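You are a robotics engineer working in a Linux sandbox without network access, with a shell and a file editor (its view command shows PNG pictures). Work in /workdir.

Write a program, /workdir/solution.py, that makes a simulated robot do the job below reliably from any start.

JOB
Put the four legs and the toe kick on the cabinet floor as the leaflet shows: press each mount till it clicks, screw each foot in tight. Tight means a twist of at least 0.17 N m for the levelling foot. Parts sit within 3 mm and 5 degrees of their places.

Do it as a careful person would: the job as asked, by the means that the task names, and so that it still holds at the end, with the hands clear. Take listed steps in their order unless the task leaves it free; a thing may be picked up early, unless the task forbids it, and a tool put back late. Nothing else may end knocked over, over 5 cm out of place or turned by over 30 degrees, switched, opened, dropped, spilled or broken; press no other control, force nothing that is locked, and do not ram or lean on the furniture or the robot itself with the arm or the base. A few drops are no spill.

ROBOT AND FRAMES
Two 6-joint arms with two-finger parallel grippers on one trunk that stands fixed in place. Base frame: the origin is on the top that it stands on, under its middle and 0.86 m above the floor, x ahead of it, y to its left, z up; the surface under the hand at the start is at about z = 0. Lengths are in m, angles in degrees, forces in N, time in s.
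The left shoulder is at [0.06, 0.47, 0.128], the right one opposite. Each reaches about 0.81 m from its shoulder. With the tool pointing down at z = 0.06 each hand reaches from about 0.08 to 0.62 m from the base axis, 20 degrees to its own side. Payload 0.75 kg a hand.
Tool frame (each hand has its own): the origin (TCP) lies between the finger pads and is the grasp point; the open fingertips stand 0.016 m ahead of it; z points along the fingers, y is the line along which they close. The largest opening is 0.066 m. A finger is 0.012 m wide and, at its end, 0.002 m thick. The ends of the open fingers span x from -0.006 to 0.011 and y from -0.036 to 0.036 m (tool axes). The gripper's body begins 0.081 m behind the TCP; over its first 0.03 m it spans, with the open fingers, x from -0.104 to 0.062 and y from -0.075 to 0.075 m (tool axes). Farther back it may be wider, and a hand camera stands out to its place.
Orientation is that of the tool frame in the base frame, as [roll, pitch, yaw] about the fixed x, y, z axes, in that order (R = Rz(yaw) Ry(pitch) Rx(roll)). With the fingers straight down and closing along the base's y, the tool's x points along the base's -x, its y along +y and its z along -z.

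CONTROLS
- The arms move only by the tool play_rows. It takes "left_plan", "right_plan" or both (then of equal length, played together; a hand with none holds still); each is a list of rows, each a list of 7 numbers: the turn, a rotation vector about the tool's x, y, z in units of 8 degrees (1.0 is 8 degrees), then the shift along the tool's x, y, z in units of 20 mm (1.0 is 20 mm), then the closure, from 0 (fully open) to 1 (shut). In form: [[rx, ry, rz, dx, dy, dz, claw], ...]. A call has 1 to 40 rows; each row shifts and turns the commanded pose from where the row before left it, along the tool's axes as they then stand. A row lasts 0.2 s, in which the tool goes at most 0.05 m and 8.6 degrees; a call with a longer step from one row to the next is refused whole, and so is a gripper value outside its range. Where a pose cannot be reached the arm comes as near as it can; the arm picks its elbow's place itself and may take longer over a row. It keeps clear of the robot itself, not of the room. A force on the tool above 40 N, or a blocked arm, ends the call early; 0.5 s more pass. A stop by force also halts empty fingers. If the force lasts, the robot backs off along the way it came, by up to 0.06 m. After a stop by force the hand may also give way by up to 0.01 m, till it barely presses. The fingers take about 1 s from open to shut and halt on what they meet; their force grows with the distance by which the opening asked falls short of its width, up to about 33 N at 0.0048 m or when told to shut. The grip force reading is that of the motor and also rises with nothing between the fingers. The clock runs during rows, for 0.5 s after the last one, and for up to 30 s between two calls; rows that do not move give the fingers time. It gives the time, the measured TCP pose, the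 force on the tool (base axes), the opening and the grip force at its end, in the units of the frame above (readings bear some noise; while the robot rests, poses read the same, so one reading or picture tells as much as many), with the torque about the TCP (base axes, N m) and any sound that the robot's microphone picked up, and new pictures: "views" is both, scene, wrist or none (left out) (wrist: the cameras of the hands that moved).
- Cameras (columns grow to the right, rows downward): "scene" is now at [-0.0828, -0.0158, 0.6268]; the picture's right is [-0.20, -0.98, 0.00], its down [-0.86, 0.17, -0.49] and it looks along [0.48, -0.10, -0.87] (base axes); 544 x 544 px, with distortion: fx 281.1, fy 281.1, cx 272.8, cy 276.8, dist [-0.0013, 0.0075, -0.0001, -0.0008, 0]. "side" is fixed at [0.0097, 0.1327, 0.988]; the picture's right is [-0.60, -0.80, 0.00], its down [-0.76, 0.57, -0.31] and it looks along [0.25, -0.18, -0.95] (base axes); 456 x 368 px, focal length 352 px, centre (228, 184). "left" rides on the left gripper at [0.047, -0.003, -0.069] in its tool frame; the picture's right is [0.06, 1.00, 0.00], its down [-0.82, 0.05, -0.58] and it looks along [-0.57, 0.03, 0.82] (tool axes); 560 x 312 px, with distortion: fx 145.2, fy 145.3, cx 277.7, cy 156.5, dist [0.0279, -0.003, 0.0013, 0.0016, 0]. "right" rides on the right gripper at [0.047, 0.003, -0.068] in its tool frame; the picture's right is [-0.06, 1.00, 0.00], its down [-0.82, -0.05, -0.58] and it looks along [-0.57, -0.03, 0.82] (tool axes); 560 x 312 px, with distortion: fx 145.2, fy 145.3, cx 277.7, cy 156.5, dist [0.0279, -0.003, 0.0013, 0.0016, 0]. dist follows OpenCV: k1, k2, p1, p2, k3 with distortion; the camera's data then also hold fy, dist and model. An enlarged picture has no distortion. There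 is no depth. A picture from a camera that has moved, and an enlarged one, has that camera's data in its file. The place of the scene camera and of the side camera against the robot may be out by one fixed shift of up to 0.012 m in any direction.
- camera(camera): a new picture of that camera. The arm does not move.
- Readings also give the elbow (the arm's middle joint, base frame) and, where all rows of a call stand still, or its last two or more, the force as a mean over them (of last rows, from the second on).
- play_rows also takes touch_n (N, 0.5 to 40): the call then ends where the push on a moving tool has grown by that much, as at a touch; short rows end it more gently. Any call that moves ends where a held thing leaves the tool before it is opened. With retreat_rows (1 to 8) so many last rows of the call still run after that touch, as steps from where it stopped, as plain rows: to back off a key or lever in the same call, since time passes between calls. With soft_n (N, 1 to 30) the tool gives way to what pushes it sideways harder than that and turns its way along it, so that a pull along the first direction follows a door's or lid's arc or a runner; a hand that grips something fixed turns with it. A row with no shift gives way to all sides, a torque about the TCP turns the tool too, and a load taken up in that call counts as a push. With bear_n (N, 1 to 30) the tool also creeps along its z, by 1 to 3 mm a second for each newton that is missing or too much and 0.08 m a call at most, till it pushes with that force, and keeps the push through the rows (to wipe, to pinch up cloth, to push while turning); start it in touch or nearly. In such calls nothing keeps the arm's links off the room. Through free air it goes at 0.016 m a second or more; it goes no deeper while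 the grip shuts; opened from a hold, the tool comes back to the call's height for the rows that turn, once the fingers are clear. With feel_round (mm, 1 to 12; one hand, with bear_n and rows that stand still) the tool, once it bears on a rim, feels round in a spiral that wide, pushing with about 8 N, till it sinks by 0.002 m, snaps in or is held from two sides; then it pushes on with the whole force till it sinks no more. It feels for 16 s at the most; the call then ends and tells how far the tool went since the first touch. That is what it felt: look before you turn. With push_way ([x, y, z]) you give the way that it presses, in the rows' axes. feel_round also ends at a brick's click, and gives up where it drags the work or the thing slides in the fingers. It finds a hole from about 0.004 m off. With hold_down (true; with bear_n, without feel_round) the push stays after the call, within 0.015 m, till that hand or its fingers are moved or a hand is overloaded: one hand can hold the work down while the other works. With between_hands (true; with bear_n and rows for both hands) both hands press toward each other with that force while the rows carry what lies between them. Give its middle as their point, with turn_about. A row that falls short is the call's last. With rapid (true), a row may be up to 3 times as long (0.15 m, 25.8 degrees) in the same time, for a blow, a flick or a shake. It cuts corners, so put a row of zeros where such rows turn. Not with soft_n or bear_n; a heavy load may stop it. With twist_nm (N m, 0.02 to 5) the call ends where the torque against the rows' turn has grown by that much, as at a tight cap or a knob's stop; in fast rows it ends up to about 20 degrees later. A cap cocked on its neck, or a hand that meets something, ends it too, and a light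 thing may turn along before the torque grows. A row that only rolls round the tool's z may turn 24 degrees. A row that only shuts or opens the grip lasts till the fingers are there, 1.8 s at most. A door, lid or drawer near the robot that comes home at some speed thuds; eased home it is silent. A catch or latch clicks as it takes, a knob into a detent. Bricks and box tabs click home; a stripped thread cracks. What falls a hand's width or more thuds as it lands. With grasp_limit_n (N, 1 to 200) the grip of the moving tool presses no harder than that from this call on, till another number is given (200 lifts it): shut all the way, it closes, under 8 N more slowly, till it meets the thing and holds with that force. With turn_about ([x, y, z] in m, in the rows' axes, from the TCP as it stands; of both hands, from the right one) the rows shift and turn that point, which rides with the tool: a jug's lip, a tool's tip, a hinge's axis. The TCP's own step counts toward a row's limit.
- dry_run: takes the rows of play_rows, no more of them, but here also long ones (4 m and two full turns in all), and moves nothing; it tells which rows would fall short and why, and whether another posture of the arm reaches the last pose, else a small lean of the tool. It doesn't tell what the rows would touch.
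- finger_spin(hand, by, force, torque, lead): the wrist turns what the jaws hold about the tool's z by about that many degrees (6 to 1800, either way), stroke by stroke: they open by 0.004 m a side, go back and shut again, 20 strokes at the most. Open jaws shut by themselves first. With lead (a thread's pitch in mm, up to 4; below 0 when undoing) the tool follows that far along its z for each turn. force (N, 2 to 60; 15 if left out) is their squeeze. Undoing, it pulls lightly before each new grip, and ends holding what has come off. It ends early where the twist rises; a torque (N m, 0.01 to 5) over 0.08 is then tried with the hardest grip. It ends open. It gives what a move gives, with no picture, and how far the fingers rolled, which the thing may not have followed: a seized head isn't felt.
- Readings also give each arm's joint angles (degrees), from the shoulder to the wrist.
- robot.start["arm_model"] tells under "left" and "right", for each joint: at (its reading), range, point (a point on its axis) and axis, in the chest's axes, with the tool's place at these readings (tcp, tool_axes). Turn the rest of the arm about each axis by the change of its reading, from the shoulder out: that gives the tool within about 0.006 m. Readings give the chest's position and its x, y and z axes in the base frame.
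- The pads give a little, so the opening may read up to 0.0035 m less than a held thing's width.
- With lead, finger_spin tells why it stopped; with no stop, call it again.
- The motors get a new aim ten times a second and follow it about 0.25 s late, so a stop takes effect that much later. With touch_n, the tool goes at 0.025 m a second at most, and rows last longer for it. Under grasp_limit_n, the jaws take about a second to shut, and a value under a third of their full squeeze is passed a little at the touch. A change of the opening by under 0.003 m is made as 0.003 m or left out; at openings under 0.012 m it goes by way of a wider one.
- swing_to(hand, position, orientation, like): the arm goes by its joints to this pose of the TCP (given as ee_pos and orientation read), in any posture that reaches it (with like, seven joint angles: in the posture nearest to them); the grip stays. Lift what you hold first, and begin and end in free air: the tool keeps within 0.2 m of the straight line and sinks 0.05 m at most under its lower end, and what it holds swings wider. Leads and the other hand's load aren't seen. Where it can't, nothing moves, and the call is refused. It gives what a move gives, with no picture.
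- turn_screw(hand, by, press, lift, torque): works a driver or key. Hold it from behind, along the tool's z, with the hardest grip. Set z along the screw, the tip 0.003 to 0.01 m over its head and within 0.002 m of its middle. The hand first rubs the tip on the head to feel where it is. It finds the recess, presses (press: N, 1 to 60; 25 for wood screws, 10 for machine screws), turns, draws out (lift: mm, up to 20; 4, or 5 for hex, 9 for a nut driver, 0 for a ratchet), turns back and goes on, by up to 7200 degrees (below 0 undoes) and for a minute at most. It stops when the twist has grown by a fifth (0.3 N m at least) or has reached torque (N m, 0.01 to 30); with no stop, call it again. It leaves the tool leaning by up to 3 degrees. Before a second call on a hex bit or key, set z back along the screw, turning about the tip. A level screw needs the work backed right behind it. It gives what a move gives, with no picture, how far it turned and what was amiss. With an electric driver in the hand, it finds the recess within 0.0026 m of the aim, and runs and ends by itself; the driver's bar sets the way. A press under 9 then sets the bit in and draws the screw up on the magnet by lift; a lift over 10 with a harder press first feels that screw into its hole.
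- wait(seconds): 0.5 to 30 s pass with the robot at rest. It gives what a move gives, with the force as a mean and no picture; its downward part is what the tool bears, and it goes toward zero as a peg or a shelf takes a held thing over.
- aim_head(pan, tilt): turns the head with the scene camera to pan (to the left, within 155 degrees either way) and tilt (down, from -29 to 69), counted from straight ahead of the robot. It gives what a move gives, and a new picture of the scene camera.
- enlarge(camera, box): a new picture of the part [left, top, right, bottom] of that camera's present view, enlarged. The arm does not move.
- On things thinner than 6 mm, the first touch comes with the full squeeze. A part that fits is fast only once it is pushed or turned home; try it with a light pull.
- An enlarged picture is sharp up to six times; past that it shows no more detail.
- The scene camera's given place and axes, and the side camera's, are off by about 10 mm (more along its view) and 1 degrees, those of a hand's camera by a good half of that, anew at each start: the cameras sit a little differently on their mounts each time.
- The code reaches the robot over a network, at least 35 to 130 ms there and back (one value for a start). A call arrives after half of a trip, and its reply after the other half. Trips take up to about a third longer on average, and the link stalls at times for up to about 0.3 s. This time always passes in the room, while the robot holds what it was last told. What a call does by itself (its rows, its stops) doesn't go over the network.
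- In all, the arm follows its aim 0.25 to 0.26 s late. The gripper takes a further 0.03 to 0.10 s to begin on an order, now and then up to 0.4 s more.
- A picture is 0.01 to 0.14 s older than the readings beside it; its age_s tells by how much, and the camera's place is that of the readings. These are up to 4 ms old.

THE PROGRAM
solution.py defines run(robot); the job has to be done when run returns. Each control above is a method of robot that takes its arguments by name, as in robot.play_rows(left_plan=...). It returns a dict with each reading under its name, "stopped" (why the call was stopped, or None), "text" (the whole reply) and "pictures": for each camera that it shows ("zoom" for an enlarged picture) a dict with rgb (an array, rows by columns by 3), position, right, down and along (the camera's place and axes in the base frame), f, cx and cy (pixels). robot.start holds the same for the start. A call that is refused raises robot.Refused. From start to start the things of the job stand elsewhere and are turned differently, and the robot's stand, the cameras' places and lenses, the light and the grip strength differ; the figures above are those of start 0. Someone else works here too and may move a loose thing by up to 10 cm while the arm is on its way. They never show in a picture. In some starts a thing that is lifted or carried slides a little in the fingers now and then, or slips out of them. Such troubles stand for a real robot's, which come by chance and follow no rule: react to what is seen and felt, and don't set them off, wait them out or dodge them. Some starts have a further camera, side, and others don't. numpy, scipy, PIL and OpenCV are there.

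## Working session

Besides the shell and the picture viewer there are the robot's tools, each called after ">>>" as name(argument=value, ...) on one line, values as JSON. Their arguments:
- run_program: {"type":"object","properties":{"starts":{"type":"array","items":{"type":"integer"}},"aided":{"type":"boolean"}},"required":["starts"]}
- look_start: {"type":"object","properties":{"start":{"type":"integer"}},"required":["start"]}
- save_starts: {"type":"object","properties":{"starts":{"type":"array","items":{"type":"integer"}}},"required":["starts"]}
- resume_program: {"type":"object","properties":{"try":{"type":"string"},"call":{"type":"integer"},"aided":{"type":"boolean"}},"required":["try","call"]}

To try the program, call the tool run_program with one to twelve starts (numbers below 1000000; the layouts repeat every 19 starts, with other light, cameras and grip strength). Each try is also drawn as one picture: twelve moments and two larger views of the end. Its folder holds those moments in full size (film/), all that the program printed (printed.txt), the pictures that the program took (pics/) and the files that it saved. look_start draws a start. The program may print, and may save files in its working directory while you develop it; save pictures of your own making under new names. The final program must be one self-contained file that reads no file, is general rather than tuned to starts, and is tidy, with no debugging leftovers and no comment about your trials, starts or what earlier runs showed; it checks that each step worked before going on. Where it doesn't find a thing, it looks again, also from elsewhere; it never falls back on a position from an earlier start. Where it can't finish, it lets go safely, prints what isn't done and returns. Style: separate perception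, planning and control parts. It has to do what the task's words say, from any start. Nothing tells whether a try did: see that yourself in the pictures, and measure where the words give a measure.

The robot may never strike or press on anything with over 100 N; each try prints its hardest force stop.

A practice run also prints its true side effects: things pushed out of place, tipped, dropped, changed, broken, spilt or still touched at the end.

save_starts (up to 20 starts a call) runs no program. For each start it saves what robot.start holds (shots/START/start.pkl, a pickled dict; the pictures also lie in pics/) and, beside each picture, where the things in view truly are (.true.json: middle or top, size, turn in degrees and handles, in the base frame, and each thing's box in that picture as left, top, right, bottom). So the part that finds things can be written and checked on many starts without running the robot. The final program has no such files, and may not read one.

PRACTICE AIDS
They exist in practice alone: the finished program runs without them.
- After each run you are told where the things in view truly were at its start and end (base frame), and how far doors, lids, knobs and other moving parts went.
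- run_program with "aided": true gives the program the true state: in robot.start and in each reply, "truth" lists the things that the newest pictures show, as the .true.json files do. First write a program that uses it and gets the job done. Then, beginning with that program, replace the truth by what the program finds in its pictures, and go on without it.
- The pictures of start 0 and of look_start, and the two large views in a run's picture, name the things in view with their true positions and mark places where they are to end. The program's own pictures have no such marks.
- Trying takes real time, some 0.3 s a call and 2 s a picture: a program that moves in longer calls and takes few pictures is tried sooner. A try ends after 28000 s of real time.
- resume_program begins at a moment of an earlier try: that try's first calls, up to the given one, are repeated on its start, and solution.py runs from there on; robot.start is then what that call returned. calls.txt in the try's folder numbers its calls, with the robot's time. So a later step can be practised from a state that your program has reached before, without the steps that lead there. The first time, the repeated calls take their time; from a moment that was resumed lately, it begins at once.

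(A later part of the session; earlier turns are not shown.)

View /workdir/view/a.png

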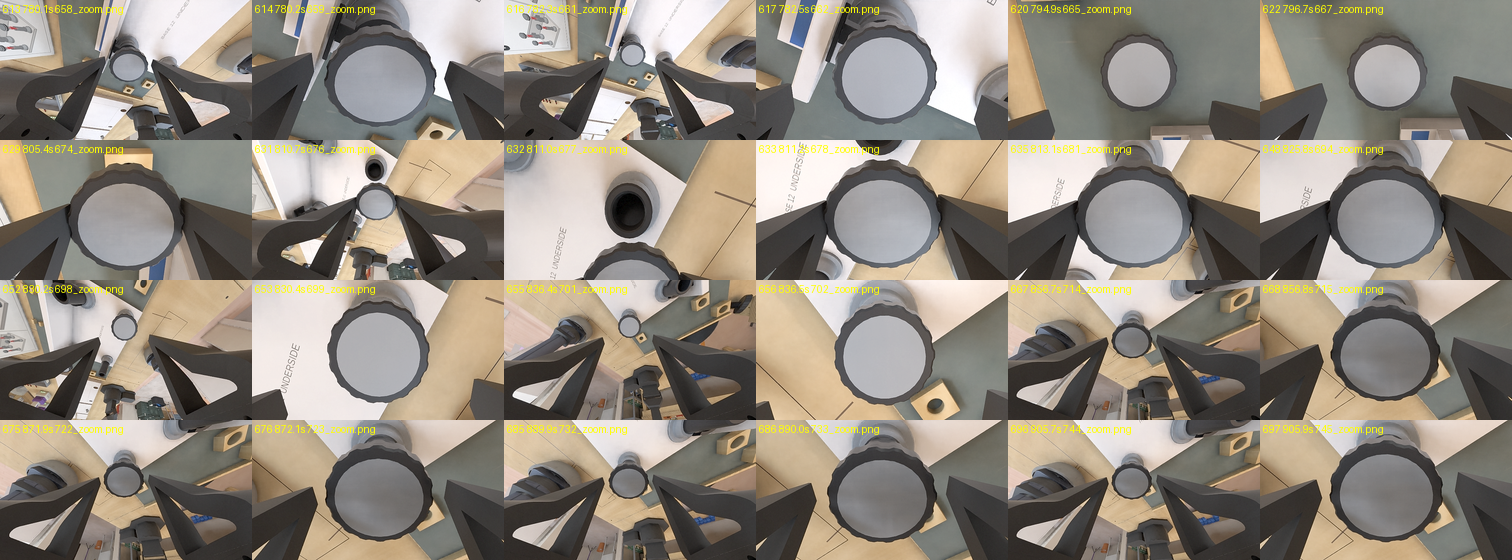

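```bash
cd /workdir && cmp solution.py solution_050.py && echo same && wc -l solution.py && python -c "import ast;ast.parse(open('solution.py').read());print('ok')" && grep -nE "open\(|pickle|truth|imwrite|np\.load|savez" solution.py | head
```

```text
same
2416 solution.py
ok
```

```bash
cd /workdir && cat > solution.py <<'EOF'
def run(robot):
    for thing in robot.start.get("truth", []):
        print(thing)
EOF
ls -d tries/050_start329 */050_start329 2>/dev/null; d=$(ls -d */050_start329 | head -1); sed -n 645,670p $d/calls.txt | cut -c1-170; wc -l $d/calls.txt
```

```text
runs/050_start329
645 823.4 s play_rows
646 824.7 s play_rows
647 825.7 s play_rows
648 825.8 s enlarge
649 827.1 s play_rows
650 828.1 s play_rows
651 830.1 s play_rows
652 830.2 s enlarge
653 830.4 s enlarge
654 836.2 s play_rows
655 836.4 s enlarge
656 836.5 s enlarge
657 838.3 s play_rows
658 839.3 s play_rows
659 840.3 s play_rows
660 841.3 s play_rows
661 843.1 s play_rows
662 844.9 s play_rows
663 850.8 s play_rows
664 851.8 s play_rows
665 852.8 s play_rows
666 856.6 s play_rows
667 856.7 s enlarge
668 856.8 s enlarge
669 858.5 s play_rows
670 860.1 s play_rows
1372 runs/050_start329/calls.txt
```

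>>> resume_program(try="050_start329", call=653, aided=true)

```text
start 329: the program ran to its end; ended at 830 s after 0 calls; force stops 0; side effects: none; picture: runs/052_start329/film.png
truly, at the start (base frame, m): cabinet floor panel middle [0.279, 0.008, 0.023], turned -92.0 degrees; leg tube middle [0.323, 0.184, 0.054], turned 103.0 degrees; leg tube middle [0.281, -0.172, 0.054], turned -8.0 degrees; leg tube middle [0.388, 0.249, 0.054], turned 139.0 degrees; leg tube middle [0.345, -0.253, 0.054], turned -92.0 degrees; toe kick middle [0.45, 0.002, 0.054], turned -92.0 degrees; leg mount middle [0.224, 0.205, 0.034], turned 82.0 degrees; levelling foot middle [0.457, 0.221, 0.031], turned -14.0 degrees; leg mount middle [0.155, -0.253, 0.034], turned -100.0 degrees; levelling foot middle [0.401, -0.193, 0.032], turned -92.0 degrees; leg mount middle [0.271, 0.291, 0.036], turned -19.0 degrees; levelling foot middle [0.452, 0.338, 0.017], turned -4.0 degrees; leg mount middle [0.28, -0.257, 0.034], turned 50.0 degrees; levelling foot middle [0.506, -0.282, 0.017], turned 16.0 degrees; plinth legs kit board middle [0.323, 0.006, 0.018], turned -92.0 degrees; plinth legs leaflet middle [0.624, 0.01, 0.133], turned -90.0 degrees
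truly, at the end (base frame, m): cabinet floor panel middle [0.277, 0.006, 0.023], turned -92.0 degrees; leg tube middle [0.326, 0.105, 0.078], turned -115.0 degrees; leg tube middle [0.319, -0.095, 0.078], turned -10.0 degrees; leg tube middle [0.201, 0.109, 0.078], turned 109.0 degrees; leg tube middle [0.194, -0.091, 0.078], turned -53.0 degrees; toe kick middle [0.337, 0.004, 0.072], turned -92.0 degrees; leg mount middle [0.201, 0.109, 0.041], turned 69.0 degrees; levelling foot middle [0.326, 0.105, 0.114], turned 73.0 degrees; leg mount middle [0.194, -0.09, 0.041], turned -107.0 degrees; levelling foot middle [0.194, -0.091, 0.123], turned -65.0 degrees; leg mount middle [0.326, 0.105, 0.041], turned -38.0 degrees; levelling foot middle [0.452, 0.338, 0.017], turned -4.0 degrees; leg mount middle [0.319, -0.095, 0.041], turned 59.0 degrees; levelling foot middle [0.506, -0.282, 0.017], turned 16.0 degrees; plinth legs kit board middle [0.323, 0.006, 0.018], turned -92.0 degrees; bored cabinet door middle [0.325, 0.6, 0.01], turned -90.0 degrees
{'name': 'cabinet floor panel', 'centre': [0.277, 0.006, 0.023], 'size': [0.28, 0.24, 0.018], 'yaw': -92.0, 'tilt': 0, 'foot_top_z': [0.014, 0.032]}
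{'name': 'leg tube', 'centre': [0.326, 0.105, 0.078], 'size': [0.03, 0.03, 0.08], 'yaw': -115.0, 'tilt': 0, 'foot_top_z': [0.038, 0.118]}
{'name': 'leg tube', 'centre': [0.319, -0.095, 0.078], 'size': [0.03, 0.03, 0.08], 'yaw': -10.0, 'tilt': 0, 'foot_top_z': [0.038, 0.118]}
{'name': 'leg tube', 'centre': [0.201, 0.109, 0.078], 'size': [0.03, 0.03, 0.08], 'yaw': 109.0, 'tilt': 0, 'foot_top_z': [0.038, 0.118]}
{'name': 'leg tube', 'centre': [0.194, -0.091, 0.078], 'size': [0.03, 0.03, 0.08], 'yaw': -53.0, 'tilt': 0, 'foot_top_z': [0.038, 0.118]}
{'name': 'toe kick', 'centre': [0.337, 0.004, 0.072], 'size': [0.28, 0.057, 0.08], 'yaw': -92.0, 'tilt': 0, 'foot_top_z': [0.032, 0.112]}
{'name': 'leg mount', 'centre': [0.201, 0.109, 0.041], 'size': [0.056, 0.056, 0.039], 'yaw': 69.0, 'tilt': 0, 'foot_top_z': [0.021, 0.06]}
{'name': 'levelling foot', 'centre': [0.326, 0.105, 0.114], 'size': [0.052, 0.052, 0.032], 'yaw': 73.0, 'tilt': 0, 'foot_top_z': [0.098, 0.13]}
{'name': 'leg mount', 'centre': [0.194, -0.09, 0.041], 'size': [0.056, 0.056, 0.039], 'yaw': -107.0, 'tilt': 0, 'foot_top_z': [0.021, 0.06]}
{'name': 'levelling foot', 'centre': [0.194, -0.091, 0.123], 'size': [0.052, 0.052, 0.032], 'yaw': -65.0, 'tilt': 0, 'foot_top_z': [0.107, 0.14]}
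{'name': 'leg mount', 'centre': [0.326, 0.105, 0.041], 'size': [0.056, 0.056, 0.039], 'yaw': -38.0, 'tilt': 0, 'foot_top_z': [0.021, 0.06]}
{'name': 'levelling foot', 'centre': [0.452, 0.338, 0.017], 'size': [0.052, 0.052, 0.032], 'yaw': -4.0, 'tilt': 50, 'foot_top_z': [-0.021, 0.055]}
{'name': 'leg mount', 'centre': [0.319, -0.095, 0.041], 'size': [0.056, 0.056, 0.039], 'yaw': 59.0, 'tilt': 0, 'foot_top_z': [0.021, 0.06]}
{'name': 'levelling foot', 'centre': [0.506, -0.282, 0.017], 'size': [0.052, 0.052, 0.032], 'yaw': 16.0, 'tilt': 50, 'foot_top_z': [-0.021, 0.055]}
{'name': 'plinth legs kit board', 'centre': [0.323, 0.006, 0.018], 'size': [0.6, 0.34, 0.036], 'yaw': -92.0, 'tilt': 0, 'foot_top_z': [0.0, 0.036]}
{'name': 'bored cabinet door', 'centre': [0.325, 0.6, 0.01], 'size': [0.46, 0.29, 0.019], 'yaw': -90.0, 'tilt': 0, 'foot_top_z': [0.0, 0.019]}
```

```bash
cd /workdir && cp solution_050.py solution.py && cmp solution.py solution_050.py && echo restored
```

```text
restored
```

```bash
cd /workdir && ls runs/050_start329 | head -20; grep -rIl "levelling foot" runs/050_start329 2>/dev/null | head; echo ---; cat runs/050_start329/printed.txt | head -30; echo ---; cmp solution.py solution_050.py && echo "solution.py is the tested program"; grep -nE "PITCH|LEAD" solution.py | head
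```

```text
calls.txt
film
film.png
pics
printed.txt
solution.py
runs/050_start329/solution.py
---
Trouble: the foot does not get tight.
Trouble: the foot does not get tight.
mount: done
tube: done
toe kick: done
foot: done
---
solution.py is the tested program
1966:TIGHT, PITCH, STUCK = 0.22, 0.003, 11
2338:            turn = min(stroke, 45 if stops else max(0, height) / PITCH * 360 + 100)
2350:            stalls += not stops and height - table.standing_out(seat) < 0.5 * PITCH * turn / 360
```

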